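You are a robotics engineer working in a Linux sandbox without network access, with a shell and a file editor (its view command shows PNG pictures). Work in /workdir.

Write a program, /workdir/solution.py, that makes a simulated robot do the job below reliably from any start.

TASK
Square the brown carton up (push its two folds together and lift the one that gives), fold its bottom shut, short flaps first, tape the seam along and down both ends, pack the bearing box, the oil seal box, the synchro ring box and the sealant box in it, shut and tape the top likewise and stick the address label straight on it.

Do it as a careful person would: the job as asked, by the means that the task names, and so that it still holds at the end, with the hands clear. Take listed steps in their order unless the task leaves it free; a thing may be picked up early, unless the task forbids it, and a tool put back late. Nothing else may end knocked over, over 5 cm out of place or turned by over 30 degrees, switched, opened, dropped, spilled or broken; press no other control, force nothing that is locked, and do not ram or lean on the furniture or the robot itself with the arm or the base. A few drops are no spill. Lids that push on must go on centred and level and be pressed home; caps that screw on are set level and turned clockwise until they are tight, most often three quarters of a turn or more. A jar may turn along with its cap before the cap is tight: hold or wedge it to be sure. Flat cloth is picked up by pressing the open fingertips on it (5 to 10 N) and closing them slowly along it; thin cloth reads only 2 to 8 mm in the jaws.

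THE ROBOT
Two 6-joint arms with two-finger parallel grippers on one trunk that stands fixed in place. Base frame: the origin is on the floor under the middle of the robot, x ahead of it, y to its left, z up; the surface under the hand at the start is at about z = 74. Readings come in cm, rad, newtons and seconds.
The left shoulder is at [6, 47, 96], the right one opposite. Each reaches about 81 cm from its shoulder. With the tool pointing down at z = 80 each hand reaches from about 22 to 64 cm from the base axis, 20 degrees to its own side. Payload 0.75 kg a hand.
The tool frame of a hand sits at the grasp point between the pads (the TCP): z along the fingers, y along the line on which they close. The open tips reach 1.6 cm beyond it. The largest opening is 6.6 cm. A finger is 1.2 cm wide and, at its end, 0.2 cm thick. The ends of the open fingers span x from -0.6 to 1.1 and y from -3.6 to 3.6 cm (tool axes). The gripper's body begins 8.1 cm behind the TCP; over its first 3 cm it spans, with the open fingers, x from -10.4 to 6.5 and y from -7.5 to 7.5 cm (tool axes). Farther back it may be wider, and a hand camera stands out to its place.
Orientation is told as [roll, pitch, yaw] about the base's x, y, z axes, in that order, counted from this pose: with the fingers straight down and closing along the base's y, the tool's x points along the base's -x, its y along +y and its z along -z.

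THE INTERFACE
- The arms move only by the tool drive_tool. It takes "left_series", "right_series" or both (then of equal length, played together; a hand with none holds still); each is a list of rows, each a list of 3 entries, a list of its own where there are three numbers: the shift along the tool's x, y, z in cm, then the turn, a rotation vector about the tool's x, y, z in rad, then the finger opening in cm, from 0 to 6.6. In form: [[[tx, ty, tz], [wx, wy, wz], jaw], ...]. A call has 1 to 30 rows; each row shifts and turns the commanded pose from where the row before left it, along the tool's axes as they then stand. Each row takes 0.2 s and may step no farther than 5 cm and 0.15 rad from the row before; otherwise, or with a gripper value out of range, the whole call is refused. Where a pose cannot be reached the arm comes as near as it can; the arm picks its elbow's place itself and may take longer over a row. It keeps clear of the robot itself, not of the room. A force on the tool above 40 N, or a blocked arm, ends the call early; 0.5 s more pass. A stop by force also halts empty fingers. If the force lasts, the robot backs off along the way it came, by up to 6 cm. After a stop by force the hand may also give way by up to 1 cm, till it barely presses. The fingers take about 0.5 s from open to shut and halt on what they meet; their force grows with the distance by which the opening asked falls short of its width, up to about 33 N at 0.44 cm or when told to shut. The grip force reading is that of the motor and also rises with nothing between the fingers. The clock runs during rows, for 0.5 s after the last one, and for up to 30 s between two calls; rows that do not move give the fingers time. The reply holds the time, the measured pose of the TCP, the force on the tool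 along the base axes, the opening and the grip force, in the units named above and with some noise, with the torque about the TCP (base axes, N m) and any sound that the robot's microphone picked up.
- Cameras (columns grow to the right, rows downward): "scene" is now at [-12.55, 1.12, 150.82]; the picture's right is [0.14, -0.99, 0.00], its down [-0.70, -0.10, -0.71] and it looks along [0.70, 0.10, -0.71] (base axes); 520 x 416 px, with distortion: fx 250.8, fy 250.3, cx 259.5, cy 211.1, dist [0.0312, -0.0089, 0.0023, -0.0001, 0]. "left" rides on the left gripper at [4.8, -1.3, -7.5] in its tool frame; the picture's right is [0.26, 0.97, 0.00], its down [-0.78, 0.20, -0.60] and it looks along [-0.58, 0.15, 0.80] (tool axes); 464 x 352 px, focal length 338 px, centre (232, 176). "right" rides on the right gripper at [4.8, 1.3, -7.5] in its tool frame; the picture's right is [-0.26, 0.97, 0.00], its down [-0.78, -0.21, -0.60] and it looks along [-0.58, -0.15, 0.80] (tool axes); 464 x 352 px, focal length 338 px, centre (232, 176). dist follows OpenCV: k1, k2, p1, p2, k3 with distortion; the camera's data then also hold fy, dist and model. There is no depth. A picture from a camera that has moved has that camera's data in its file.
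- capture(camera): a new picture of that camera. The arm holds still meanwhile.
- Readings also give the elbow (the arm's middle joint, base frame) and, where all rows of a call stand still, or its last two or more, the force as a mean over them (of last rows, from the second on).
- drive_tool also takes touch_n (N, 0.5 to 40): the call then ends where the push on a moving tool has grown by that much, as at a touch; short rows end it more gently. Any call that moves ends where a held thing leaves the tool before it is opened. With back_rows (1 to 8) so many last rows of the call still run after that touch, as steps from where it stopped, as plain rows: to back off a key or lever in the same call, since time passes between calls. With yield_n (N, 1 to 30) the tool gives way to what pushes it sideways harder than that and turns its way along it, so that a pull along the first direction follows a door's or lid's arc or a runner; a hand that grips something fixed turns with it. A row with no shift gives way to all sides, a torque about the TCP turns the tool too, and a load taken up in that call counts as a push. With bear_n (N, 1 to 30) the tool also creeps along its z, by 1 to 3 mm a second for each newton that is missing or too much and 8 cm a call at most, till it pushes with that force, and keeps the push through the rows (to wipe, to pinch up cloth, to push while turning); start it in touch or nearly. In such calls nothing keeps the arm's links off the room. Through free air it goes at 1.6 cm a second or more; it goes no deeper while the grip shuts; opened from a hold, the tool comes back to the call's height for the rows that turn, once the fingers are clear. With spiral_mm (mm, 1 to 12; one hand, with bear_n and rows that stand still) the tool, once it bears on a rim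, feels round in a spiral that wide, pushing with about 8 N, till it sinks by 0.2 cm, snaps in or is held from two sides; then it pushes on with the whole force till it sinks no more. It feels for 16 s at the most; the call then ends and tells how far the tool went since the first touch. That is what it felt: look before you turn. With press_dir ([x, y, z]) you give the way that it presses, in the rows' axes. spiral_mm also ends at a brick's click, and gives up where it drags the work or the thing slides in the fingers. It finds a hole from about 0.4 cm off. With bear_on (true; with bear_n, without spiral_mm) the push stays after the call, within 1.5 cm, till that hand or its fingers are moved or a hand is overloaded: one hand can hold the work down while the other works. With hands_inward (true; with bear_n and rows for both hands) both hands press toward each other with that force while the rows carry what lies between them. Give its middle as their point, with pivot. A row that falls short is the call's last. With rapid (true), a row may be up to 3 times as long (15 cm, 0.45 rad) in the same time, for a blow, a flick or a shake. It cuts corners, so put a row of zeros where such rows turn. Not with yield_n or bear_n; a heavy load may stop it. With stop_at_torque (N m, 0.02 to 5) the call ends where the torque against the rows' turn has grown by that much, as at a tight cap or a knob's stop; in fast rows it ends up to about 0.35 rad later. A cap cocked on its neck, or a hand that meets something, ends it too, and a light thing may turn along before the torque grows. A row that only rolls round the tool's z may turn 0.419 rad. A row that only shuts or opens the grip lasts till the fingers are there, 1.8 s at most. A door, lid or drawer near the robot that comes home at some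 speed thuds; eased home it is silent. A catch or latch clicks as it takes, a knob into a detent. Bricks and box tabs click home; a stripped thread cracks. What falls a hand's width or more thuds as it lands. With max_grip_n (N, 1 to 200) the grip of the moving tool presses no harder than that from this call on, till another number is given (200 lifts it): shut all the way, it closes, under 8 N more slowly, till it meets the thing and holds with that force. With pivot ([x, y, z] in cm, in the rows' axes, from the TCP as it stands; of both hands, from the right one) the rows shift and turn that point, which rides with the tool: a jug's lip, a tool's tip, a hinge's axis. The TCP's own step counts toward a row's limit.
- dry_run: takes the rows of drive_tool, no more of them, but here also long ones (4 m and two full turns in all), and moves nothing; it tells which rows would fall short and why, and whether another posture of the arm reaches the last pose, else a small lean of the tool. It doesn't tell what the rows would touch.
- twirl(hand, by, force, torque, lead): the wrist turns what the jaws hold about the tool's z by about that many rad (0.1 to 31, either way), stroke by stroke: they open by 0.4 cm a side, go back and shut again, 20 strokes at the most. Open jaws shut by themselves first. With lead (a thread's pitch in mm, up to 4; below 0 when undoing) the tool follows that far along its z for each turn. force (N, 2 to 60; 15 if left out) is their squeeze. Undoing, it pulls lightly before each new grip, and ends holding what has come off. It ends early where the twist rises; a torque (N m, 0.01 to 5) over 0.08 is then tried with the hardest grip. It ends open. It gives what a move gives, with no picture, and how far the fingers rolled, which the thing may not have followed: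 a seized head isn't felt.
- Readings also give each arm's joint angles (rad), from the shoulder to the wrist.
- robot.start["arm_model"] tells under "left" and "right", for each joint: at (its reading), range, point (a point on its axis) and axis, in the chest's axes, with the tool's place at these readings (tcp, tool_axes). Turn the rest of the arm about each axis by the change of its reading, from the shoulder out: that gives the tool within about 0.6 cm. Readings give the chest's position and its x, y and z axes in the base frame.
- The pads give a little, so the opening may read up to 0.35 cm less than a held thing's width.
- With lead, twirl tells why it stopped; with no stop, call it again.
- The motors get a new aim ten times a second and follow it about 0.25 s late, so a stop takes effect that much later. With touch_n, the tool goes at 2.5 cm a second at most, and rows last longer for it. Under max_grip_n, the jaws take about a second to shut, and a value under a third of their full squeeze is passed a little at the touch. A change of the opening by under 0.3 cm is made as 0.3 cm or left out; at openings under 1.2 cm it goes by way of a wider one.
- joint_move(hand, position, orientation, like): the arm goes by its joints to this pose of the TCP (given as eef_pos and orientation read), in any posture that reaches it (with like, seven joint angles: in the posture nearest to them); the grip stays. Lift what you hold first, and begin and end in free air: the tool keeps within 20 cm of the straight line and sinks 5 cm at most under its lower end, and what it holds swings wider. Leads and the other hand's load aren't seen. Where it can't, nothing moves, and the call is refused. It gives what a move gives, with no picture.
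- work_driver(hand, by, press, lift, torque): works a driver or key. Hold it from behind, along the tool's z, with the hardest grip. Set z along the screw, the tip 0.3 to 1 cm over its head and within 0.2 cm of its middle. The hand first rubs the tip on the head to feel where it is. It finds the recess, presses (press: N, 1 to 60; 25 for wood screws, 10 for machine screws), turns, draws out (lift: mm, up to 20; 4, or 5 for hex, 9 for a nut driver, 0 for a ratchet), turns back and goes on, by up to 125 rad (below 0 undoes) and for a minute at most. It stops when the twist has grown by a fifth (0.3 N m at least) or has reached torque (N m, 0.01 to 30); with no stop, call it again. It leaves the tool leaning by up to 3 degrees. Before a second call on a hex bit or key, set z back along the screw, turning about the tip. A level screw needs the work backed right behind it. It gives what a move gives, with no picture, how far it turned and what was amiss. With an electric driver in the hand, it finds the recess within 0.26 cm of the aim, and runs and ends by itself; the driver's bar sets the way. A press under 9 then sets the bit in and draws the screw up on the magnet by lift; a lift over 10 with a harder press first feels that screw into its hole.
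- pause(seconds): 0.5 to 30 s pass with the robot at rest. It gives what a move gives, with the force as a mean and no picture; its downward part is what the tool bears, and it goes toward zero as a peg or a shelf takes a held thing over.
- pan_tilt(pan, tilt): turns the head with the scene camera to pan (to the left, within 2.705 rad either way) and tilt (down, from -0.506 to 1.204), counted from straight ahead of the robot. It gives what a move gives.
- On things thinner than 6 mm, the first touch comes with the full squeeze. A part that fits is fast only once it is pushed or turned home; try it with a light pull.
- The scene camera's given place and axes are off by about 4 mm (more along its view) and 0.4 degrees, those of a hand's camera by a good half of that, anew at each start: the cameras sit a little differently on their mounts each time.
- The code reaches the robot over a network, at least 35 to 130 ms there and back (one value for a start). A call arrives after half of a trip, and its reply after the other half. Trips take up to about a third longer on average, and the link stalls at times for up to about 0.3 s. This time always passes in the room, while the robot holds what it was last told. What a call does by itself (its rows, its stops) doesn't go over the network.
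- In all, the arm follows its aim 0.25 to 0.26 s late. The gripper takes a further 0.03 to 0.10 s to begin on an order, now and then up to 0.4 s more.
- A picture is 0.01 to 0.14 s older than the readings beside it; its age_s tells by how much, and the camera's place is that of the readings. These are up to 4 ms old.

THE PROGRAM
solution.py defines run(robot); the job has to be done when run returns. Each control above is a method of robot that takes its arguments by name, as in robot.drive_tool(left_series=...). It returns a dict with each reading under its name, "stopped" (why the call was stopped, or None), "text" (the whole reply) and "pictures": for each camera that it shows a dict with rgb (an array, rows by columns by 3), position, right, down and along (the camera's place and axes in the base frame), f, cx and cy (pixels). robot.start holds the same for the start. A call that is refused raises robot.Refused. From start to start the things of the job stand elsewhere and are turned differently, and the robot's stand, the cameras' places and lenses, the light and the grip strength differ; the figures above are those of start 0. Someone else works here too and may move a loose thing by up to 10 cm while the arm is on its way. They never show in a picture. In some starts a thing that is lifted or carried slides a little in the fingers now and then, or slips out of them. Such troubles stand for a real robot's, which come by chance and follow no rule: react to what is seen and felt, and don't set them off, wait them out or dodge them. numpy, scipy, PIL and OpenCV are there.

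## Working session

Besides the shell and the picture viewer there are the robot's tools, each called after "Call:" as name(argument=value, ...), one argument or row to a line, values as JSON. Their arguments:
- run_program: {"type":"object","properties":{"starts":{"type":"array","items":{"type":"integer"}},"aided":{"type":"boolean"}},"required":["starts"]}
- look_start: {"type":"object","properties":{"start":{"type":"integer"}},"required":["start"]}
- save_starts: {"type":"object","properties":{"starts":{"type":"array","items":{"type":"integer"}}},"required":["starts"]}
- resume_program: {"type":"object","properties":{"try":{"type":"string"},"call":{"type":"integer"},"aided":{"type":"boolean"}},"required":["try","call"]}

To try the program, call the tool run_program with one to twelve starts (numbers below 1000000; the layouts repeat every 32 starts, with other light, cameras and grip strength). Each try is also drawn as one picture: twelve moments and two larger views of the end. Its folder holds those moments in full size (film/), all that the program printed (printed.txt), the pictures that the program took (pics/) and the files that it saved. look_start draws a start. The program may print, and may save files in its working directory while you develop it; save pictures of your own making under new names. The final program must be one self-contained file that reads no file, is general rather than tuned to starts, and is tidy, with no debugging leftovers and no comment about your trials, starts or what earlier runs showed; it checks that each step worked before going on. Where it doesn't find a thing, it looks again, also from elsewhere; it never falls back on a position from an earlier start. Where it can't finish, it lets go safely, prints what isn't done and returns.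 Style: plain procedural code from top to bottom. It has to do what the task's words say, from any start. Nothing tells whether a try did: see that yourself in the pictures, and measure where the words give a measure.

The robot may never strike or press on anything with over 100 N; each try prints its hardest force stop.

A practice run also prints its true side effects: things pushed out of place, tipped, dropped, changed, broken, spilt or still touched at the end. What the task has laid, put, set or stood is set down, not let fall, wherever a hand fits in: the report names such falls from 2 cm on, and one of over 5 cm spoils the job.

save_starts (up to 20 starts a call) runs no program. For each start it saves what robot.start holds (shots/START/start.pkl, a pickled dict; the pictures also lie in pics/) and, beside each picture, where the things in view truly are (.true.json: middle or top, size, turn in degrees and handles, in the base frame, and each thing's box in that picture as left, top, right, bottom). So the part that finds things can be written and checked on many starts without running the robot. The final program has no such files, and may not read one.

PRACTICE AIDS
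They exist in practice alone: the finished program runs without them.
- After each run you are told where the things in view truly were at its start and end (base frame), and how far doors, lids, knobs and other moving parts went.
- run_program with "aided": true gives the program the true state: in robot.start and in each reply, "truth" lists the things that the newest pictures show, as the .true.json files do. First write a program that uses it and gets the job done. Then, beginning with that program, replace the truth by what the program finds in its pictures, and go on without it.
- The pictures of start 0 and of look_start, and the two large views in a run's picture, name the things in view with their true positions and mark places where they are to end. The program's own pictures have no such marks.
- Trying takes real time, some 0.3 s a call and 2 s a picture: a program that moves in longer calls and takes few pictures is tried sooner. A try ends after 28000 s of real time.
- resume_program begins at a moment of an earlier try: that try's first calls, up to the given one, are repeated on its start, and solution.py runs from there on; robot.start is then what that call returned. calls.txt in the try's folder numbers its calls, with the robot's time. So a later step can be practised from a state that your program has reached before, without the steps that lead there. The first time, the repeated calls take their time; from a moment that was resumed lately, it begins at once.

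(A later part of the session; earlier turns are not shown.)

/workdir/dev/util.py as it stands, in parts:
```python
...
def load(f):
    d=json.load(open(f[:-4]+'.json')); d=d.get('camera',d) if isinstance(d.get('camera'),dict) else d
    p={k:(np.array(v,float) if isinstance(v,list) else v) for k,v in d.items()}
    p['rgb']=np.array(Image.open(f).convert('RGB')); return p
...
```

View /tmp/s1.png

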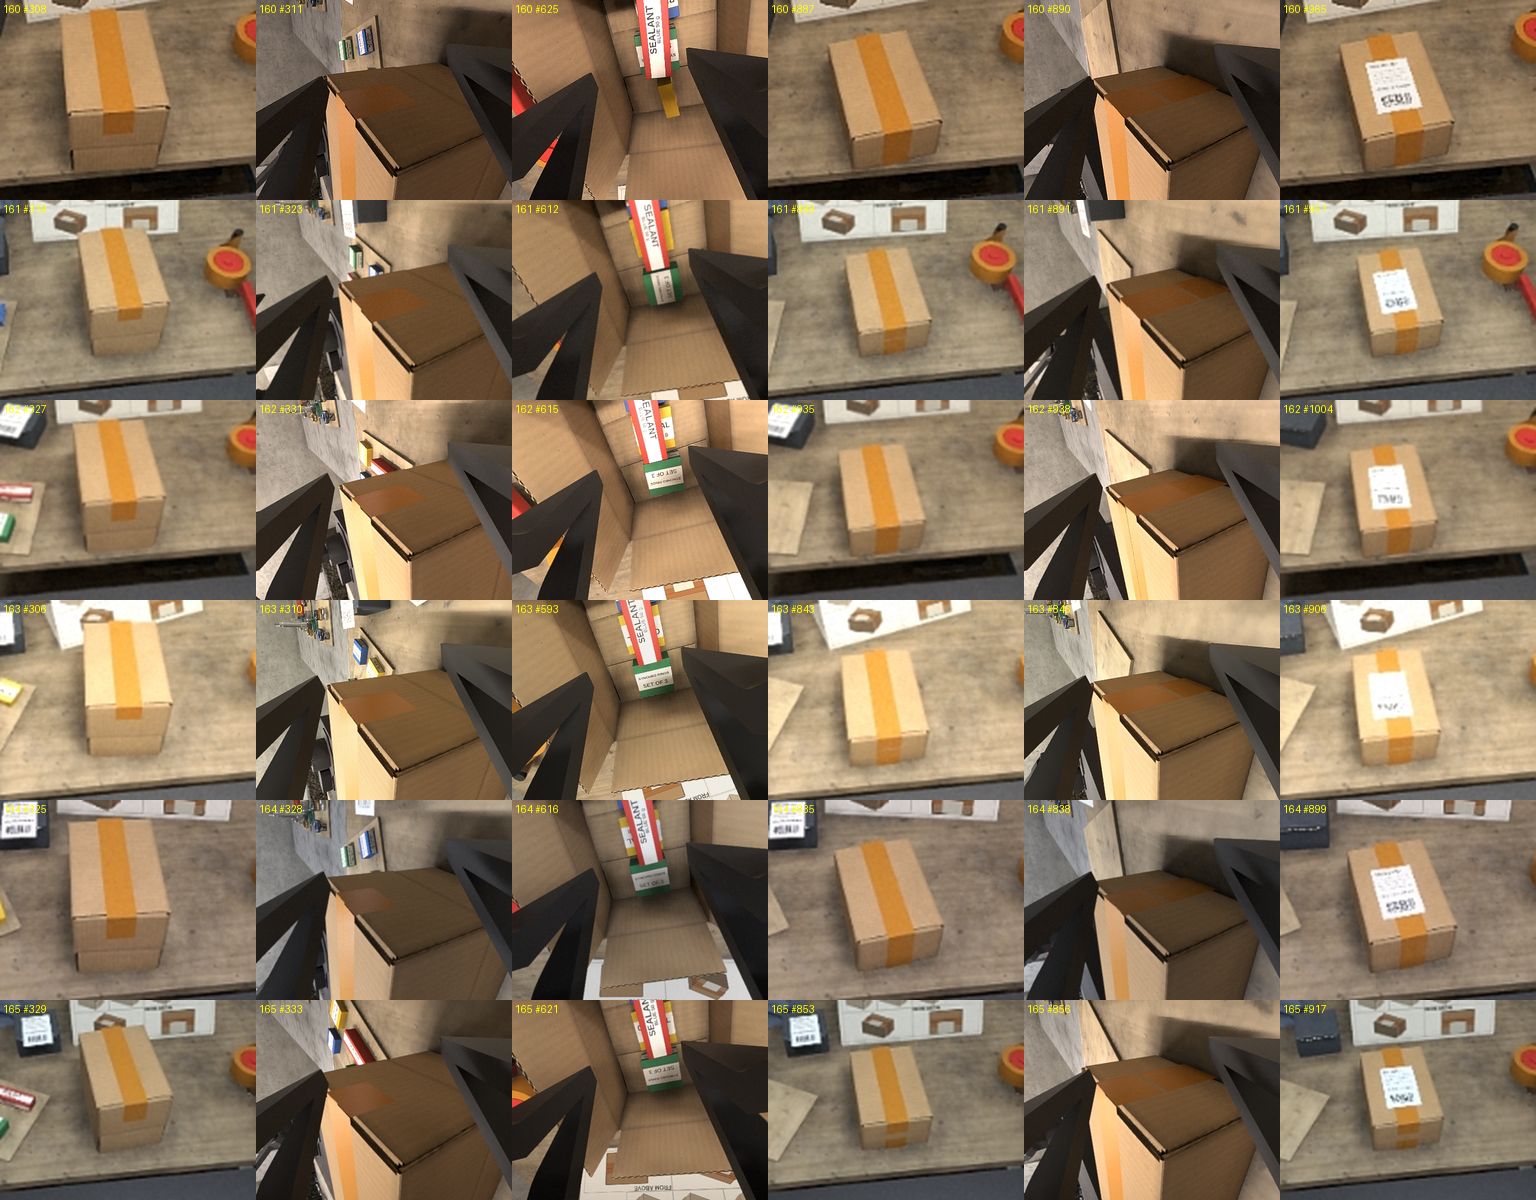

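View /tmp/s2.png

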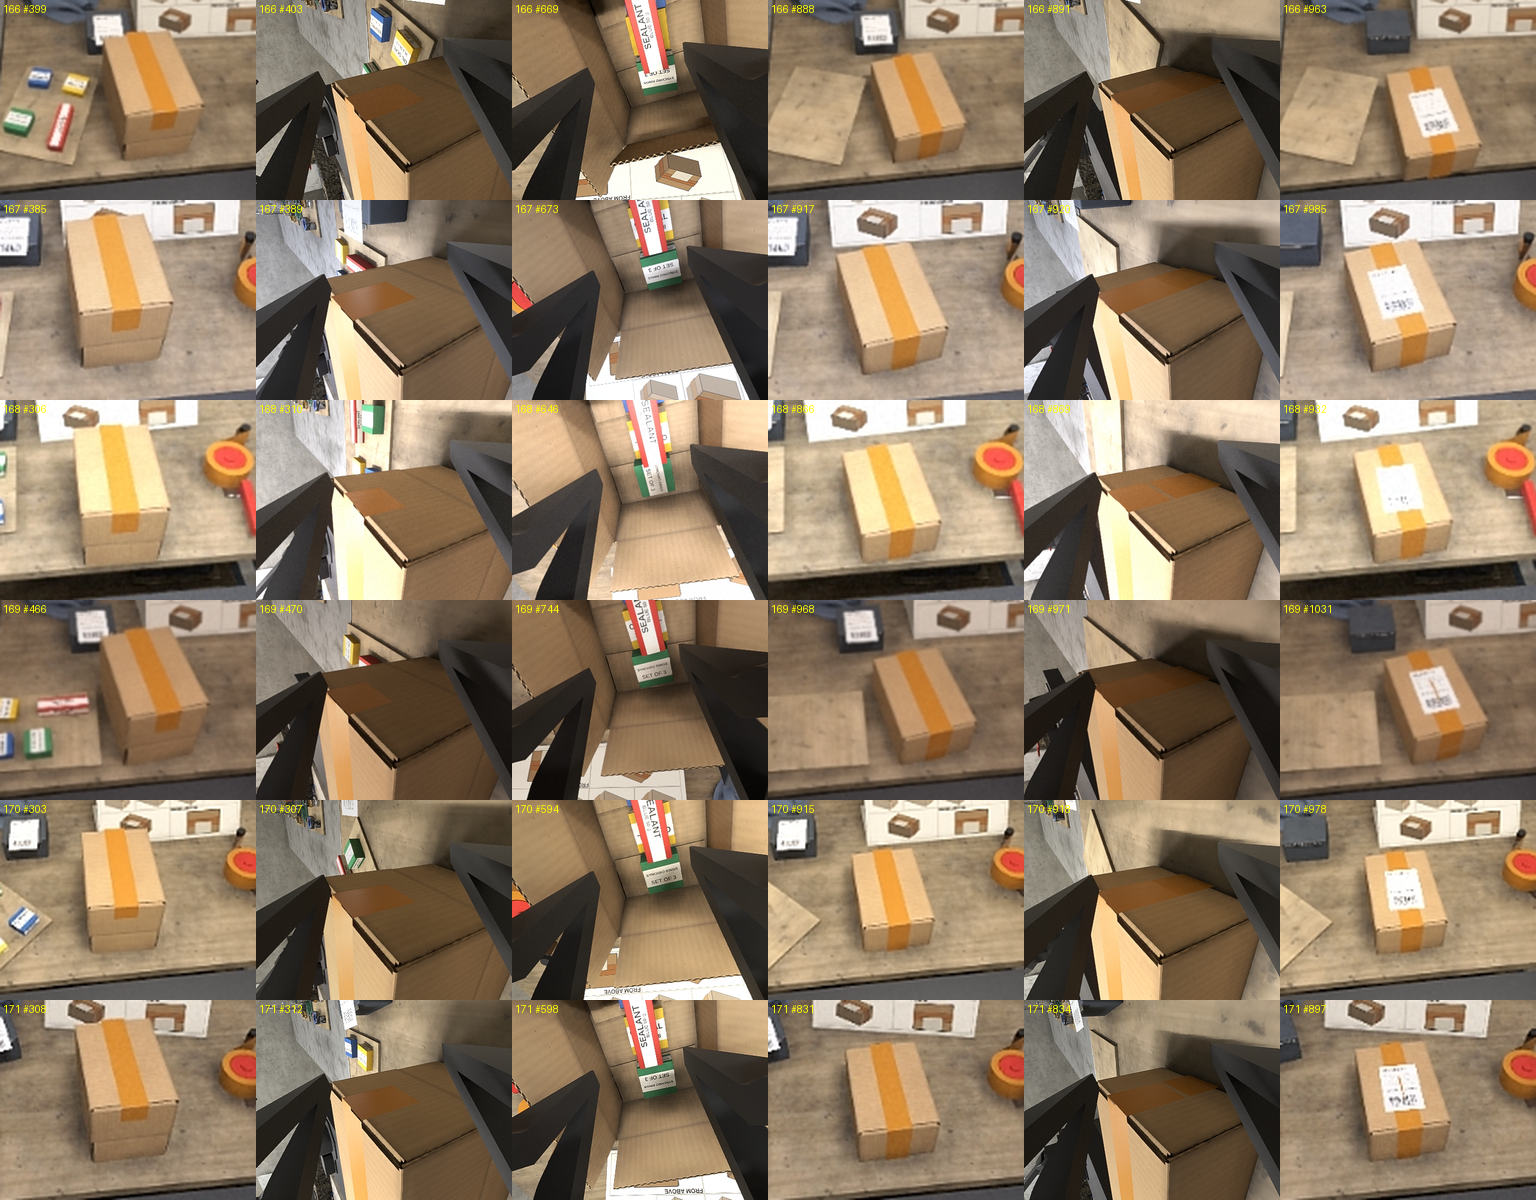

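```bash
cd /workdir; python3 - <<'E'
import json,numpy as np,glob
from PIL import Image,ImageDraw
I={160:[435,507,563],161:[447,503,559],162:[451,505,561],163:[432,485,539],164:[450,506,562],165:[455,511,567],166:[541,592,643],167:[509,564,619],168:[447,538,593],169:[600,657,685],170:[428,484,539],171:[434,490,544]}
im=Image.new('RGB',(6*232,4*176+360))
for k,(s,n) in enumerate(I.items()):
    for r,i in enumerate((0,2)):
        p=Image.open('runs/101_start%d/pics/%03d_right.png'%(s,n[i])).convert('RGB').resize((232,176),Image.LANCZOS); ImageDraw.Draw(p).text((3,3),'%d #%d'%(s,n[i]),fill=(255,255,0))
        im.paste(p,(k%6*232,(k//6*2+r)*176))
def proj(j,p):
    d=np.array([j['right'],j['down'],j['along']])@(np.array(p)-j['position']); return j['cx']+j['f']*d[0]/d[2], j['cy']+j['f']*d[1]/d[2]
for k,(s,n,c) in enumerate(((169,1031,(38.6,-17.9,84.5)),(171,897,(40.6,-11.6,84.5)),(162,1004,(39.8,-8.6,84.5)))):
    f='runs/101_start%d/pics/%03d_scene'%(s,n); x,y=proj(json.load(open(f+'.json')),c)
    im.paste(Image.open(f+'.png').convert('RGB').crop((int(x-38),int(y-30),int(x+38),int(y+30))).resize((456,360),Image.LANCZOS),(k*464,704))
im.save('/tmp/s3.png')
E
cat runs/101_start1*/printed.txt | grep -v '^Now' | sort | uniq -c
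```

```text
      2 Once more, as the carton does not rise
      3 Once more, as the carton has been moved
      1 Once more, as the far short flap does not go in
      1 Once more, as the finger has missed the far short flap
      1 Once more, as the oil seal box is not as it seemed from afar
      1 Once more, as the oil seal box is not well in the hand
      1 Once more, as the sealant box is not as it seemed from afar
      1 Once more, as the short flaps do not stay under the long one
      1 Once more, as the tape has torn on the way
     12 The job is done.
```

View /tmp/s3.png

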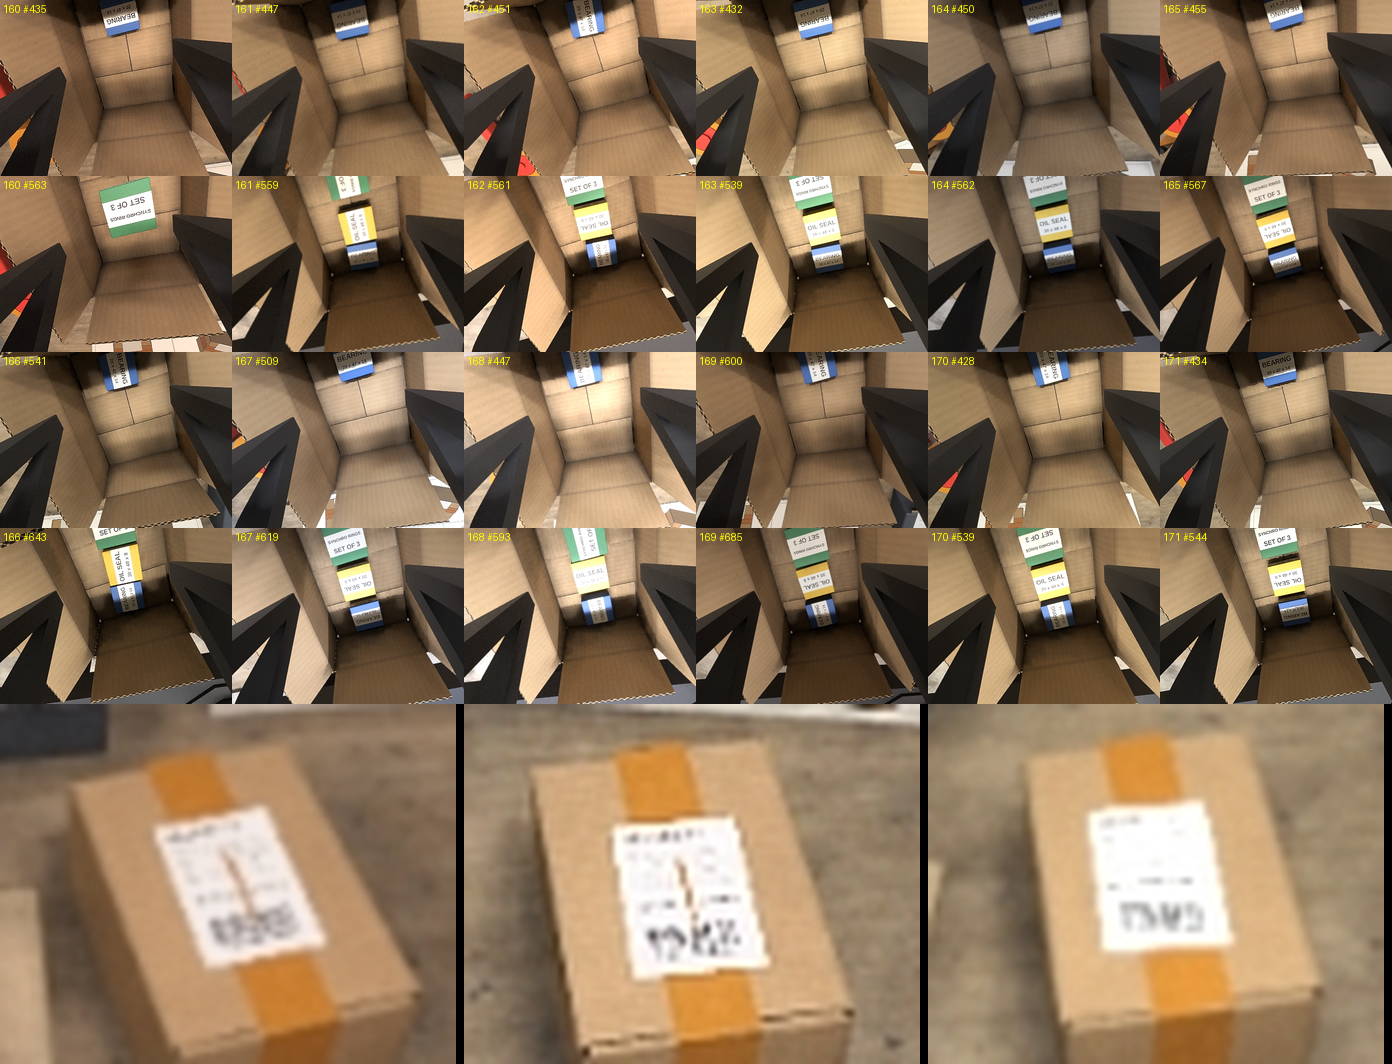

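Call:
run_program(
  starts=[173,174,175,177,179,181,182,184,186,187,189,190],
)

```text
start 173: the program ran to its end; ended at 1654 s after 1313 calls; force stops 17, the hardest at 47 N; side effects: none; picture: runs/102_start173/film.png
truly, at the start (base frame, cm): brown carton middle [40.9, -8.8, 74.2], turned -83.0 degrees; bearing box middle [45.5, 15.4, 76.0], turned 16.0 degrees; brown carton inside top [36.5, -9.3, 81.8], turned -83.0 degrees; oil seal box middle [36.0, 13.8, 75.9], turned 7.0 degrees; synchro ring box middle [42.7, 29.2, 76.4], turned 9.0 degrees; sealant box middle [33.4, 26.7, 76.3], turned 104.0 degrees; address label middle [58.8, 12.1, 81.5], turned -73.0 degrees; brown carton back wall middle [42.8, -23.6, 75.1], turned to 178.0 degrees (shut 90.0, open 0.0); brown carton back bottom flap middle [34.0, -24.8, 75.1], turned to 0.0 degrees (shut 90.0, open 0.0); brown carton front bottom flap middle [32.1, -9.9, 74.2], turned to 0.0 degrees (shut 90.0, open 0.0); brown carton left wall middle [40.5, -5.3, 74.8], turned to 2.0 degrees (shut 90.0, open 0.0); order board middle [39.1, 22.8, 74.4], turned 12.0 degrees; brown carton left bottom flap middle [32.1, -6.4, 74.8], turned to 0.0 degrees (shut 90.0, open 0.0); brown carton back top flap middle [51.6, -22.5, 75.1], turned to 0.0 degrees (shut 90.0, open 0.0); brown carton front top flap middle [49.8, -7.6, 74.2], turned to 0.0 degrees (shut 90.0, open 0.0); brown carton left top flap middle [48.9, -4.2, 74.8], turned to 0.0 degrees (shut 90.0, open 0.0)
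truly, at the end (base frame, cm): brown carton middle [42.8, -8.1, 79.2], turned -1.0 degrees; synchro ring box middle [48.4, -15.1, 76.2], turned 83.0 degrees; sealant box middle [39.9, -14.4, 78.2], turned 173.0 degrees; address label middle [58.8, 12.1, 81.5], turned -73.0 degrees; brown carton back top flap middle [42.9, -23.5, 88.1], turned to -1.0 degrees (shut 90.0, open 0.0); red tape gun middle [46.6, -43.8, 76.9], turned -24.0 degrees; brown carton left top flap middle [35.2, -15.5, 85.3], turned to 69.5 degrees (shut 90.0, open 0.0); brown carton back wall middle [42.9, -23.5, 79.2], turned to 91.6 degrees (shut 90.0, open 0.0); needle bearing middle [54.0, 61.0, 76.2], turned -13.0 degrees
truly, parts that move: brown carton back wall turns from 90 (shut) to 0 (open) degrees: 178 at the start, 45 to 178 on the way, 91.6 at the end; brown carton back bottom flap turns from 90 (shut) to 0 (open) degrees: 0 at the start, -7.9 to 90.4 on the way, 90 at the end; brown carton front bottom flap turns from 90 (shut) to 0 (open) degrees: 0 at the start, -14.5 to 90.4 on the way, 90 at the end; brown carton left wall turns from 90 (shut) to 0 (open) degrees: 2 at the start, 2 to 135 on the way, 88.4 at the end; brown carton left bottom flap turns from 90 (shut) to 0 (open) degrees: 0 at the start, 0 to 99.1 on the way, 89.7 at the end; brown carton back top flap turns from 90 (shut) to 0 (open) degrees: 0 at the start, -39.2 to 8.4 on the way, -1 at the end; brown carton front top flap turns from 90 (shut) to 0 (open) degrees: 0 at the start, -60.1 to 21 on the way, -2.3 at the end; brown carton left top flap turns from 90 (shut) to 0 (open) degrees: 0 at the start, -0.7 to 121.6 on the way, 69.5 at the end
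Now finding the things
Now making way for the carton
Now squaring the carton up
Now standing it bottom up
Now keeping the board in its place
Now shutting and taping its bottom
Once more, as the far short flap does not go in
Once more, as the far short flap does not go in
Once more, as the tape has torn on the way
Now turning it over
Now opening its top
Now packing the bearing box
Now packing the oil seal box
Now packing the synchro ring box
Now packing the sealant box
Now shutting and taping its top
Once more, as the far short flap does not go in
Once more, as the short flaps do not stay under the long one
Once more, as the short flaps do not stay under the long one
Once more, as the short flaps do not stay under the long one
Once more, as the short flaps do not stay under the long one
Stopped, as the short flaps do not stay under the long one. Not done: shutting and taping its top, putting the label on, pressing the label down, seeing the board in its place.

start 174: the program ran to its end; ended at 1071 s after 833 calls; force stops 2, the hardest at 47 N; side effects: none; picture: runs/102_start174/film.png
truly, at the start (base frame, cm): brown carton middle [38.6, -12.1, 74.2], turned -60.0 degrees; bearing box middle [32.7, 14.4, 76.0], turned -83.0 degrees; brown carton inside top [34.8, -14.4, 81.8], turned -60.0 degrees; oil seal box middle [32.5, 24.0, 75.9], turned -92.0 degrees; synchro ring box middle [46.7, 15.2, 76.4], turned -90.0 degrees; sealant box middle [45.7, 24.7, 76.3], turned 5.0 degrees; address label middle [60.6, 17.4, 81.5], turned -90.0 degrees; order board middle [41.0, 19.7, 74.4], turned -87.0 degrees; brown carton left bottom flap middle [29.5, -13.4, 74.8], turned to 0.0 degrees (shut 90.0, open 0.0); brown carton left wall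 middle [36.9, -9.1, 74.8], turned to 2.0 degrees (shut 90.0, open 0.0); brown carton front bottom flap middle [31.0, -16.6, 74.2], turned to 0.0 degrees (shut 90.0, open 0.0); label feeder middle [63.2, 17.4, 77.7], turned -90.0 degrees; brown carton left top flap middle [44.2, -4.8, 74.8], turned to 0.0 degrees (shut 90.0, open 0.0); brown carton front top flap middle [46.3, -7.6, 74.2], turned to 0.0 degrees (shut 90.0, open 0.0); brown carton back bottom flap middle [38.5, -29.5, 75.1], turned to 0.0 degrees (shut 90.0, open 0.0); brown carton back wall middle [46.2, -25.1, 75.1], turned to 178.0 degrees (shut 90.0, open 0.0)
truly, at the end (base frame, cm): brown carton middle [40.4, -3.6, 86.6], turned -177.0 degrees; bearing box middle [32.7, 14.4, 76.0], turned -83.0 degrees; brown carton inside top [40.8, -11.2, 91.1], turned -177.0 degrees; oil seal box middle [32.5, 24.0, 75.9], turned -92.0 degrees; synchro ring box middle [46.7, 15.2, 76.4], turned -90.0 degrees; sealant box middle [45.7, 24.7, 76.3], turned 5.0 degrees; address label middle [60.6, 17.4, 81.5], turned -90.0 degrees; brown carton left bottom flap middle [48.2, -10.9, 91.3], turned to 89.9 degrees (shut 90.0, open 0.0); brown carton left wall middle [52.0, -10.7, 86.6], turned to 89.8 degrees (shut 90.0, open 0.0); brown carton back bottom flap middle [41.0, -15.1, 91.7], turned to 89.9 degrees (shut 90.0, open 0.0); brown carton back wall middle [41.2, -18.9, 86.6], turned to 90.2 degrees (shut 90.0, open 0.0); brown carton front bottom flap middle [40.6, -7.4, 91.7], turned to 90.3 degrees (shut 90.0, open 0.0); brown carton left top flap middle [52.0, -10.7, 78.2], turned to 0.0 degrees (shut 90.0, open 0.0); brown carton right bottom flap middle [33.4, -11.6, 91.3], turned to 90.0 degrees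 (shut 90.0, open 0.0); carton leaflet middle [78.6, -24.6, 87.3], turned -85.0 degrees; brown carton right wall middle [29.6, -11.8, 86.6], turned to 89.8 degrees (shut 90.0, open 0.0)
truly, parts that move: brown carton left bottom flap turns from 90 (shut) to 0 (open) degrees: 0 at the start, -0.9 to 109.3 on the way, 89.9 at the end; brown carton left wall turns from 90 (shut) to 0 (open) degrees: 2 at the start, 2 to 135.1 on the way, 89.8 at the end; brown carton front bottom flap turns from 90 (shut) to 0 (open) degrees: 0 at the start, -8.1 to 90.3 on the way, 90.3 at the end; brown carton left top flap turns from 90 (shut) to 0 (open) degrees: 0 at the start, 0 to 0 on the way, 0 at the end; brown carton front top flap turns from 90 (shut) to 0 (open) degrees: 0 at the start, -4.4 to 5.9 on the way, 0 at the end; brown carton back bottom flap turns from 90 (shut) to 0 (open) degrees: 0 at the start, -8 to 90.4 on the way, 89.9 at the end; brown carton back wall turns from 90 (shut) to 0 (open) degrees: 178 at the start, 45 to 178 on the way, 90.2 at the end; brown carton back top flap turns from 90 (shut) to 0 (open) degrees: 0 at the start, -1 to 8.9 on the way, 1.5 at the end
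Now finding the things
Now making way for the carton
Now squaring the carton up
Now standing it bottom up
Now keeping the board in its place
Now shutting and taping its bottom
Once more, as the tape does not reach down the far end
Once more, as the tape does not reach down the far end
Once more, as the tape does not reach down the far end
Once more, as the tape does not reach down the far end
Once more, as the tape does not reach down the far end
Stopped, as the tape does not reach down the far end. Not done: shutting and taping its bottom, turning it over, opening its top, packing the bearing box, packing the oil seal box, packing the synchro ring box, packing the sealant box, shutting and taping its top, putting the label on, pressing the label down, seeing the board in its place.

start 175: the simulator could not run this start; take another

start 177: the program ran to its end; ended at 1190 s after 913 calls; force stops 2, the hardest at 40 N; side effects: none; picture: runs/102_start177/film.png
truly, at the start (base frame, cm): brown carton middle [43.0, -9.8, 74.2], turned -81.0 degrees; bearing box middle [43.9, 31.2, 76.0], turned 161.0 degrees; brown carton inside top [38.6, -10.4, 81.8], turned -81.0 degrees; oil seal box middle [52.7, 27.2, 75.9], turned 152.0 degrees; synchro ring box middle [38.5, 18.2, 76.4], turned 154.0 degrees; sealant box middle [47.6, 15.0, 76.3], turned -111.0 degrees; address label middle [65.4, 9.8, 81.5], turned -96.0 degrees; brown carton left bottom flap middle [34.0, -7.6, 74.8], turned to 0.0 degrees (shut 90.0, open 0.0); brown carton front bottom flap middle [34.2, -11.1, 74.2], turned to 0.0 degrees (shut 90.0, open 0.0); brown carton left wall middle [42.4, -6.3, 74.8], turned to 2.0 degrees (shut 90.0, open 0.0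); order board middle [45.1, 21.5, 74.4], turned 157.0 degrees; brown carton back bottom flap middle [36.5, -25.9, 75.1], turned to 0.0 degrees (shut 90.0, open 0.0); brown carton left top flap middle [50.8, -5.0, 74.8], turned to 0.0 degrees (shut 90.0, open 0.0); brown carton front top flap middle [51.7, -8.4, 74.2], turned to 0.0 degrees (shut 90.0, open 0.0); brown carton back wall middle [45.3, -24.6, 75.1], turned to 178.0 degrees (shut 90.0, open 0.0); brown carton back top flap middle [54.0, -23.2, 75.1], turned to 0.0 degrees (shut 90.0, open 0.0)
truly, at the end (base frame, cm): brown carton middle [39.7, -5.2, 79.2], turned 3.0 degrees; sealant box middle [37.1, -13.7, 78.2], turned -180.0 degrees; address label middle [34.6, -11.3, 84.5], turned -94.0 degrees; red tape gun middle [42.1, -44.5, 76.9], turned -12.0 degrees; needle bearing middle [54.0, 61.0, 76.2], turned -13.0 degrees; brown carton back top flap middle [40.6, -16.7, 84.3], turned to 89.7 degrees (shut 90.0, open 0.0); brown carton left top flap middle [32.9, -13.3, 83.9], turned to 90.0 degrees (shut 90.0, open 0.0); blue-ringed gear middle [54.0, 69.5, 76.2], turned -2.0 degrees
truly, parts that move: brown carton left bottom flap turns from 90 (shut) to 0 (open) degrees: 0 at the start, -0.6 to 110.9 on the way, 89.7 at the end; brown carton front bottom flap turns from 90 (shut) to 0 (open) degrees: 0 at the start, -10.3 to 90.3 on the way, 90 at the end; brown carton left wall turns from 90 (shut) to 0 (open) degrees: 2 at the start, 2 to 135.1 on the way, 88.8 at the end; brown carton back bottom flap turns from 90 (shut) to 0 (open) degrees: 0 at the start, -10.3 to 90.4 on the way, 90 at the end; brown carton left top flap turns from 90 (shut) to 0 (open) degrees: 0 at the start, 0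 to 119.8 on the way, 90 at the end; brown carton front top flap turns from 90 (shut) to 0 (open) degrees: 0 at the start, -55 to 90.3 on the way, 90.3 at the end; brown carton back wall turns from 90 (shut) to 0 (open) degrees: 178 at the start, 45 to 178 on the way, 91.2 at the end; brown carton back top flap turns from 90 (shut) to 0 (open) degrees: 0 at the start, -37.7 to 90.4 on the way, 89.7 at the end
Now finding the things
Now making way for the carton
Now squaring the carton up
Now standing it bottom up
Now keeping the board in its place
Now shutting and taping its bottom
Now turning it over
Now opening its top
Now packing the bearing box
Now packing the oil seal box
Now packing the synchro ring box
Now packing the sealant box
Now shutting and taping its top
Now putting the label on
Now pressing the label down
Now seeing the board in its place
The job is done.

start 179: the program ran to its end; ended at 1351 s after 1074 calls; force stops 6, the hardest at 42 N; side effects: none; picture: runs/102_start179/film.png
truly, at the start (base frame, cm): brown carton middle [37.6, -13.2, 74.2], turned -102.0 degrees; bearing box middle [44.6, 5.8, 76.0], turned -4.0 degrees; brown carton inside top [33.2, -12.3, 81.8], turned -102.0 degrees; oil seal box middle [35.2, 7.5, 75.9], turned -13.0 degrees; synchro ring box middle [46.6, 19.7, 76.4], turned -11.0 degrees; sealant box middle [37.1, 20.5, 76.3], turned 84.0 degrees; address label middle [59.2, 7.5, 81.5], turned -87.0 degrees; brown carton back wall middle [34.5, -27.8, 75.1], turned to 178.0 degrees (shut 90.0, open 0.0); brown carton back bottom flap middle [25.8, -26.0, 75.1], turned to 0.0 degrees (shut 90.0, open 0.0); brown carton back top flap middle [43.2, -29.7, 75.1], turned to 0.0 degrees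 (shut 90.0, open 0.0); brown carton left wall middle [38.3, -9.7, 74.8], turned to 2.0 degrees (shut 90.0, open 0.0); brown carton front bottom flap middle [28.9, -11.4, 74.2], turned to 0.0 degrees (shut 90.0, open 0.0); brown carton front top flap middle [46.3, -15.0, 74.2], turned to 0.0 degrees (shut 90.0, open 0.0); brown carton left bottom flap middle [30.0, -8.0, 74.8], turned to 0.0 degrees (shut 90.0, open 0.0); brown carton left top flap middle [46.6, -11.5, 74.8], turned to 0.0 degrees (shut 90.0, open 0.0); order board middle [41.1, 14.9, 74.4], turned -8.0 degrees
truly, at the end (base frame, cm): brown carton middle [41.2, -2.8, 79.2], turned 3.0 degrees; sealant box middle [38.9, -10.8, 78.2], turned 3.0 degrees; address label middle [40.3, -9.7, 84.5], turned -86.0 degrees; red tape gun middle [42.0, -51.7, 76.9], turned 4.0 degrees; needle bearing middle [49.0, 56.0, 76.2], turned -13.0 degrees; blue-ringed gear middle [49.0, 64.5, 76.2], turned -2.0 degrees; mainshaft bearing middle [57.5, 56.0, 75.6], turned -90.0 degrees; brown carton back top flap middle [42.1, -14.3, 84.3], turned to 90.1 degrees (shut 90.0, open 0.0)
truly, parts that move: brown carton back wall turns from 90 (shut) to 0 (open) degrees: 178 at the start, 45 to 178 on the way, 91.1 at the end; brown carton back bottom flap turns from 90 (shut) to 0 (open) degrees: 0 at the start, -7.4 to 90.4 on the way, 90 at the end; brown carton back top flap turns from 90 (shut) to 0 (open) degrees: 0 at the start, -37.5 to 90.4 on the way, 90.1 at the end; brown carton left wall turns from 90 (shut) to 0 (open) degrees: 2 at the start, 2 to 135 on the way, 88.9 at the end; brown carton front bottom flap turns from 90 (shut) to 0 (open) degrees: 0 at the start, -11.4 to 90.3 on the way, 90 at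 the end; brown carton front top flap turns from 90 (shut) to 0 (open) degrees: 0 at the start, -57.7 to 90.3 on the way, 90.3 at the end; brown carton left bottom flap turns from 90 (shut) to 0 (open) degrees: 0 at the start, 0 to 105.7 on the way, 89.7 at the end; brown carton left top flap turns from 90 (shut) to 0 (open) degrees: 0 at the start, 0 to 119.9 on the way, 90 at the end
Now finding the things
Now making way for the carton
Now squaring the carton up
Now standing it bottom up
Now keeping the board in its place
Now shutting and taping its bottom
Now turning it over
Now opening its top
Now packing the bearing box
Now packing the oil seal box
Now packing the synchro ring box
Once more, as the synchro ring box is not well in the hand
Now packing the sealant box
Once more, as the sealant box is not well in the hand
Once more, as the sealant box is not well in the hand
Now shutting and taping its top
Now putting the label on
Now pressing the label down
Now seeing the board in its place
The job is done.

start 181: the program ran to its end; ended at 1394 s after 1088 calls; force stops 6, the hardest at 52 N; side effects: none; picture: runs/102_start181/film.png
truly, at the start (base frame, cm): bearing box middle [52.0, 25.4, 76.0], turned 98.0 degrees; brown carton inside top [40.8, -10.8, 81.8], turned -107.0 degrees; oil seal box middle [52.3, 15.8, 75.9], turned 89.0 degrees; synchro ring box middle [38.0, 24.4, 76.4], turned 91.0 degrees; sealant box middle [39.1, 14.9, 76.3], turned -174.0 degrees; address label middle [62.8, 10.7, 81.5], turned -95.0 degrees; brown carton front bottom flap middle [36.5, -9.4, 74.2], turned to 0.0 degrees (shut 90.0, open 0.0); brown carton left bottom flap middle [38.0, -6.2, 74.8], turned to 0.0 degrees (shut 90.0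, open 0.0); brown carton back bottom flap middle [32.0, -23.7, 75.1], turned to 0.0 degrees (shut 90.0, open 0.0); brown carton left wall middle [46.1, -8.7, 74.8], turned to 2.0 degrees (shut 90.0, open 0.0); brown carton back wall middle [40.5, -26.4, 75.1], turned to 178.0 degrees (shut 90.0, open 0.0); brown carton left top flap middle [54.2, -11.3, 74.8], turned to 0.0 degrees (shut 90.0, open 0.0); brown carton front top flap middle [53.5, -14.8, 74.2], turned to 0.0 degrees (shut 90.0, open 0.0); order board middle [43.8, 20.0, 74.4], turned 94.0 degrees; brown carton back top flap middle [49.0, -29.1, 75.1], turned to 0.0 degrees (shut 90.0, open 0.0); label feeder middle [65.4, 10.5, 77.7], turned -95.0 degrees
truly, at the end (base frame, cm): brown carton middle [39.9, -3.0, 79.2], turned 5.0 degrees; sealant box middle [38.2, -10.4, 78.2], turned -167.0 degrees; address label middle [40.0, -10.4, 84.6], turned -87.0 degrees; red tape gun middle [44.6, -48.1, 76.9], turned -9.0 degrees; needle bearing middle [54.0, 61.0, 76.2], turned -13.0 degrees; blue-ringed gear middle [54.0, 69.5, 76.2], turned -2.0 degrees; brown carton back top flap middle [41.0, -14.5, 84.3], turned to 90.0 degrees (shut 90.0, open 0.0)
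truly, parts that move: brown carton front bottom flap turns from 90 (shut) to 0 (open) degrees: 0 at the start, -8.9 to 90.3 on the way, 90 at the end; brown carton left bottom flap turns from 90 (shut) to 0 (open) degrees: 0 at the start, -0.1 to 94.8 on the way, 89.7 at the end; brown carton back bottom flap turns from 90 (shut) to 0 (open) degrees: 0 at the start, -3.1 to 90.3 on the way, 90 at the end; brown carton left wall turns from 90 (shut) to 0 (open) degrees: 2 at the start, 2 to 135.1 on the way, 89.8 at the end; brown carton back wall turns from 90 (shut) to 0 (open) degrees: 178 at the start, 45 to 178 on the way, 90.2 at the end; brown carton left top flap turns from 90 (shut) to 0 (open) degrees: 0 at the start, 0 to 121.7 on the way, 89.7 at the end; brown carton front top flap turns from 90 (shut) to 0 (open) degrees: 0 at the start, -58 to 90.3 on the way, 90 at the end; brown carton back top flap turns from 90 (shut) to 0 (open) degrees: 0 at the start, -37.3 to 90.3 on the way, 90 at the end
Now finding the things
Now making way for the carton
Now squaring the carton up
Now standing it bottom up
Now keeping the board in its place
Now shutting and taping its bottom
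Once more, as the tape does not cover the seam
Now turning it over
Now opening its top
Now packing the bearing box
Now packing the oil seal box
Once more, as the fingers do not get round the oil seal box
Now packing the synchro ring box
Now packing the sealant box
Now shutting and taping its top
Now putting the label on
Now pressing the label down
Now seeing the board in its place
The job is done.

start 182: the program ran to its end; ended at 770 s after 625 calls; force stops 3, the hardest at 40 N; side effects: none; picture: runs/102_start182/film.png
truly, at the start (base frame, cm): brown carton middle [46.1, -7.2, 74.2], turned -99.0 degrees; bearing box middle [34.7, 12.5, 76.0], turned -87.0 degrees; brown carton inside top [41.7, -6.5, 81.8], turned -99.0 degrees; oil seal box middle [35.2, 22.1, 75.9], turned -96.0 degrees; synchro ring box middle [48.7, 12.2, 76.4], turned -94.0 degrees; sealant box middle [48.4, 21.8, 76.3], turned 1.0 degrees; address label middle [62.8, 11.7, 81.5], turned -88.0 degrees; brown carton front bottom flap middle [37.3, -5.8, 74.2], turned to 0.0 degrees (shut 90.0, open 0.0); brown carton left bottom flap middle [38.3, -2.4, 74.8], turned to 0.0 degrees (shut 90.0, open 0.0); brown carton back bottom flap middle [34.9, -20.6, 75.1], turned to 0.0 degrees (shut 90.0, open 0.0); order board middle [43.3, 17.1, 74.4], turned -91.0 degrees; brown carton left wall middle [46.6, -3.8, 74.8], turned to 2.0 degrees (shut 90.0, open 0.0); brown carton back wall middle [43.7, -22.0, 75.1], turned to 178.0 degrees (shut 90.0, open 0.0); brown carton left top flap middle [55.0, -5.1, 74.8], turned to 0.0 degrees (shut 90.0, open 0.0); brown carton front top flap middle [54.9, -8.7, 74.2], turned to 0.0 degrees (shut 90.0, open 0.0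); brown carton back top flap middle [52.5, -23.5, 75.1], turned to 0.0 degrees (shut 90.0, open 0.0)
truly, at the end (base frame, cm): brown carton middle [39.2, -5.3, 79.2], turned -3.0 degrees; bearing box middle [32.4, -12.9, 75.8], turned 174.0 degrees; brown carton inside top [38.7, -13.0, 74.8], turned -3.0 degrees; oil seal box middle [38.4, -13.4, 75.3], turned -93.0 degrees; synchro ring box middle [44.8, -13.7, 76.2], turned -4.0 degrees; sealant box middle [36.2, -13.4, 78.2], turned -4.0 degrees; address label middle [62.8, 11.7, 81.5], turned -88.0 degrees; brown carton front top flap middle [39.2, -5.5, 88.1], turned to 1.9 degrees (shut 90.0, open 0.0); brown carton right top flap middle [49.8, -13.6, 87.7], turned to 1.3 degrees (shut 90.0, open 0.0); brown carton left top flap middle [27.7, -12.4, 87.7], turned to 1.2 degrees (shut 90.0, open 0.0); brown carton back top flap middle [38.4, -20.5, 88.1], turned to 2.4 degrees (shut 90.0, open 0.0); brown carton right wall middle [49.9, -13.7, 79.2], turned to 89.6 degrees (shut 90.0, open 0.0); brown carton back wall middle [38.4, -20.7, 79.2], turned to 90.4 degrees (shut 90.0, open 0.0); brown carton left wall middle [27.6, -12.4, 79.2], turned to 89.6 degrees (shut 90.0, open 0.0); brown carton front bottom flap middle [39.0, -9.1, 74.2], turned to 90.0 degrees (shut 90.0, open 0.0); brown carton right bottom flap middle [46.1, -13.4, 74.5], turned to 89.7 degrees (shut 90.0, open 0.0)
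truly, parts that move: brown carton front bottom flap turns from 90 (shut) to 0 (open) degrees: 0 at the start, -12.7 to 90.2 on the way, 90 at the end; brown carton left bottom flap turns from 90 (shut) to 0 (open) degrees: 0 at the start, -0.3 to 106.3 on the way, 89.7 at the end; brown carton back bottom flap turns from 90 (shut) to 0 (open) degrees: 0 at the start, -8 to 90.4 on the way, 90 at the end; brown carton left wall turns from 90 (shut) to 0 (open) degrees: 2 at the start, 2 to 135 on the way, 89.6 at the end; brown carton back wall turns from 90 (shut) to 0 (open) degrees: 178 at the start, 45 to 178 on the way, 90.4 at the end; brown carton left top flap turns from 90 (shut) to 0 (open) degrees: 0 at the start, 0 to 1.3 on the way, 1.2 at the end; brown carton front top flap turns from 90 (shut) to 0 (open) degrees: 0 at the start, -57.3 to 16.8 on the way, 1.9 at the end; brown carton back top flap turns from 90 (shut) to 0 (open) degrees: 0 at the start, -36.8 to 10.5 on the way, 2.4 at the end
Now finding the things
Now making way for the carton
Now squaring the carton up
Now standing it bottom up
Now keeping the board in its place
Now shutting and taping its bottom
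Now turning it over
Now opening its top
Now packing the bearing box
Now packing the oil seal box
Now packing the synchro ring box
Now packing the sealant box
Now shutting and taping its top
Once more, as the far short flap does not go in
Stopped, as the left arm has no way on: it found no way there; nothing moved. Not done: shutting and taping its top, putting the label on, pressing the label down, seeing the board in its place.

start 184: the program ran to its end; ended at 1315 s after 1053 calls; force stops 4, the hardest at 41 N; side effects: none; picture: runs/102_start184/film.png
truly, at the start (base frame, cm): bearing box middle [39.9, 13.7, 76.0], turned -13.0 degrees; brown carton inside top [36.6, -10.3, 81.8], turned -86.0 degrees; oil seal box middle [30.8, 16.8, 75.9], turned -22.0 degrees; synchro ring box middle [44.0, 27.0, 76.4], turned -20.0 degrees; sealant box middle [34.7, 29.4, 76.3], turned 75.0 degrees; address label middle [59.4, 8.3, 81.5], turned -62.0 degrees; order board middle [37.8, 23.2, 74.4], turned -17.0 degrees; brown carton left bottom flap middle [32.4, -7.0, 74.8], turned to 0.0 degrees (shut 90.0, open 0.0); brown carton front bottom flap middle [32.2, -10.6, 74.2], turned to 0.0 degrees (shut 90.0, open 0.0); brown carton left wall middle [40.9, -6.5, 74.8], turned to 2.0 degrees (shut 90.0, open 0.0); brown carton back bottom flap middle [33.2, -25.5, 75.1], turned to 0.0 degrees (shut 90.0, open 0.0); brown carton back wall middle [42.1, -25.0, 75.1], turned to 178.0 degrees (shut 90.0, open 0.0); brown carton left top flap middle [49.3, -5.9, 74.8], turned to 0.0 degrees (shut 90.0, open 0.0); brown carton front top flap middle [50.0, -9.4, 74.2], turned to 0.0 degrees (shut 90.0, open 0.0); label feeder middle [61.7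, 9.5, 77.7], turned -62.0 degrees; brown carton back top flap middle [50.9, -24.4, 75.1], turned to 0.0 degrees (shut 90.0, open 0.0)
truly, at the end (base frame, cm): brown carton middle [40.8, -3.1, 79.2], turned 2.0 degrees; sealant box middle [38.6, -11.1, 78.2], turned 1.0 degrees; address label middle [39.7, -10.6, 84.6], turned -88.0 degrees; red tape gun middle [42.2, -46.6, 76.9], turned -4.0 degrees; needle bearing middle [54.0, 61.0, 76.2], turned -13.0 degrees; brown carton back top flap middle [41.6, -14.7, 84.3], turned to 90.0 degrees (shut 90.0, open 0.0); order board middle [37.8, 23.2, 74.4], turned -17.0 degrees; blue-ringed gear middle [54.0, 69.5, 76.2], turned -2.0 degrees
truly, parts that move: brown carton left bottom flap turns from 90 (shut) to 0 (open) degrees: 0 at the start, -0.1 to 104 on the way, 89.7 at the end; brown carton front bottom flap turns from 90 (shut) to 0 (open) degrees: 0 at the start, -13.8 to 90.3 on the way, 90 at the end; brown carton left wall turns from 90 (shut) to 0 (open) degrees: 2 at the start, 2 to 135 on the way, 88.9 at the end; brown carton back bottom flap turns from 90 (shut) to 0 (open) degrees: 0 at the start, -6.9 to 90.4 on the way, 90 at the end; brown carton back wall turns from 90 (shut) to 0 (open) degrees: 178 at the start, 45 to 178 on the way, 91.1 at the end; brown carton left top flap turns from 90 (shut) to 0 (open) degrees: 0 at the start, 0 to 118.3 on the way, 89.7 at the end; brown carton front top flap turns from 90 (shut) to 0 (open) degrees: 0 at the start, -57.9 to 90.3 on the way, 90 at the end; brown carton back top flap turns from 90 (shut) to 0 (open) degrees: 0 at the start, -37.8 to 90.4 on the way, 90 at the end
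Now finding the things
Now making way for the carton
Now squaring the carton up
Now standing it bottom up
Now keeping the board in its place
Now shutting and taping its bottom
Now turning it over
Now opening its top
Now packing the bearing box
Once more, as the bearing box is not as it seemed from afar
Now packing the oil seal box
Now packing the synchro ring box
Now packing the sealant box
Now shutting and taping its top
Once more, as the short flaps do not stay under the long one
Now putting the label on
Once more, as the label is not in the hand
Now pressing the label down
Now seeing the board in its place
The job is done.

start 186: the program ran to its end; ended at 1120 s after 881 calls; force stops 3, the hardest at 41 N; side effects: oil seal box was let fall 2 cm into its place; picture: runs/102_start186/film.png
truly, at the start (base frame, cm): brown carton middle [37.0, -26.6, 74.2], turned -85.0 degrees; bearing box middle [30.3, 3.3, 76.0], turned -86.0 degrees; brown carton inside top [32.6, -27.0, 81.8], turned -85.0 degrees; oil seal box middle [30.6, 12.9, 75.9], turned -95.0 degrees; synchro ring box middle [44.3, 3.3, 76.4], turned -93.0 degrees; sealant box middle [43.8, 12.9, 76.3], turned 2.0 degrees; address label middle [60.4, -6.8, 81.5], turned -83.0 degrees; brown carton back wall middle [38.2, -41.6, 75.1], turned to 178.0 degrees (shut 90.0, open 0.0); order board middle [38.8, 8.1, 74.4], turned -90.0 degrees; brown carton left wall middle [36.7, -23.1, 74.8], turned to 2.0 degrees (shut 90.0, open 0.0); brown carton back top flap middle [47.1, -40.9, 75.1], turned to 0.0 degrees (shut 90.0, open 0.0); brown carton front top flap middle [45.9, -25.9, 74.2], turned to 0.0 degrees (shut 90.0, open 0.0); brown carton left top flap middle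 [45.2, -22.4, 74.8], turned to 0.0 degrees (shut 90.0, open 0.0); brown carton back bottom flap middle [29.4, -42.3, 75.1], turned to 0.0 degrees (shut 90.0, open 0.0); brown carton front bottom flap middle [28.2, -27.3, 74.2], turned to 0.0 degrees (shut 90.0, open 0.0); brown carton left bottom flap middle [28.3, -23.8, 74.8], turned to 0.0 degrees (shut 90.0, open 0.0)
truly, at the end (base frame, cm): brown carton middle [36.5, -9.4, 79.2], turned 4.0 degrees; sealant box middle [34.8, -17.2, 78.2], turned 9.0 degrees; address label middle [60.4, -6.8, 81.5], turned -83.0 degrees; brown carton left top flap middle [29.7, -17.6, 83.9], turned to 89.9 degrees (shut 90.0, open 0.0); brown carton front top flap middle [36.8, -13.2, 84.3], turned to 90.0 degrees (shut 90.0, open 0.0); brown carton back top flap middle [37.3, -21.0, 84.3], turned to 90.2 degrees (shut 90.0, open 0.0); brown carton left wall middle [25.9, -17.8, 79.2], turned to 89.8 degrees (shut 90.0, open 0.0); red tape gun middle [22.5, -29.4, 82.7], turned 94.0 degrees; order board middle [38.8, 8.1, 74.4], turned -90.0 degrees; label feeder middle [63.0, -6.4, 77.7], turned -83.0 degrees; carton leaflet middle [68.6, -41.4, 87.3], turned -94.0 degrees
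truly, parts that move: brown carton back wall turns from 90 (shut) to 0 (open) degrees: 178 at the start, 45 to 178 on the way, 90.2 at the end; brown carton left wall turns from 90 (shut) to 0 (open) degrees: 2 at the start, 2 to 135 on the way, 89.8 at the end; brown carton back top flap turns from 90 (shut) to 0 (open) degrees: 0 at the start, -36.5 to 90.4 on the way, 90.2 at the end; brown carton front top flap turns from 90 (shut) to 0 (open) degrees: 0 at the start, -63.1 to 90.1 on the way, 90 at the end; brown carton left top flap turns from 90 (shut) to 0 (open) degrees: 0 at the start, 0 to 122.2 on the way, 89.9 at the end; brown carton back bottom flap turns from 90 (shut) to 0 (open) degrees: 0 at the start, -3.3 to 90.4 on the way, 89.7 at the end; brown carton front bottom flap turns from 90 (shut) to 0 (open) degrees: 0 at the start, -16.2 to 89.7 on the way, 89.7 at the end; brown carton left bottom flap turns from 90 (shut) to 0 (open) degrees: 0 at the start, -1.7 to 99.3 on the way, 89.7 at the end
Now finding the things
Now making way for the carton
Now squaring the carton up
Now standing it bottom up
Now keeping the board in its place
Now shutting and taping its bottom
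Once more, as the tape does not cover the seam
Now turning it over
Now opening its top
Now packing the bearing box
Now packing the oil seal box
Now packing the synchro ring box
Now packing the sealant box
Now shutting and taping its top
Once more, as the tape does not cover the seam
Stopped, as the tape gun is nowhere to be seen. Not done: shutting and taping its top, putting the label on, pressing the label down, seeing the board in its place.

start 187: the program ran to its end; ended at 1073 s after 825 calls; force stops 4, the hardest at 42 N; side effects: none; picture: runs/102_start187/film.png
truly, at the start (base frame, cm): bearing box middle [32.3, 11.7, 76.0], turned -99.0 degrees; brown carton inside top [34.8, -16.1, 81.8], turned -54.0 degrees; oil seal box middle [34.8, 20.9, 75.9], turned -108.0 degrees; synchro ring box middle [46.0, 8.5, 76.4], turned -106.0 degrees; sealant box middle [47.7, 17.9, 76.3], turned -11.0 degrees; address label middle [62.1, 12.8, 81.5], turned -96.0 degrees; order board middle [41.7, 14.4, 74.4], turned -103.0 degrees; brown carton left bottom flap middle [29.5, -15.7, 74.8], turned to 0.0 degrees (shut 90.0, open 0.0); brown carton left wall middle [36.4, -10.7, 74.8], turned to 2.0 degrees (shut 90.0, open 0.0); brown carton front bottom flap middle [31.2, -18.7, 74.2], turned to 0.0 degrees (shut 90.0, open 0.0); brown carton left top flap middle [43.2, -5.7, 74.8], turned to 0.0 degrees (shut 90.0, open 0.0); brown carton front top flap middle [45.6, -8.3, 74.2], turned to 0.0 degrees (shut 90.0, open 0.0); brown carton back bottom flap middle [40.1, -30.8, 75.1], turned to 0.0 degrees (shut 90.0, open 0.0); brown carton back wall middle [47.2, -25.6, 75.1], turned to 178.0 degrees (shut 90.0, open 0.0); brown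 carton back top flap middle [54.4, -20.4, 75.1], turned to 0.0 degrees (shut 90.0, open 0.0); label feeder middle [64.7, 12.5, 77.7], turned -96.0 degrees
truly, at the end (base frame, cm): brown carton middle [40.9, -2.8, 79.2], turned 5.0 degrees; sealant box middle [39.0, -10.2, 78.2], turned 3.0 degrees; address label middle [39.9, -10.2, 84.5], turned -84.0 degrees; red tape gun middle [46.2, -56.5, 76.9], turned 7.0 degrees; needle bearing middle [54.0, 56.0, 76.2], turned -13.0 degrees; blue-ringed gear middle [54.0, 64.5, 76.2], turned -2.0 degrees; brown carton back top flap middle [41.9, -14.3, 84.3], turned to 89.9 degrees (shut 90.0, open 0.0)
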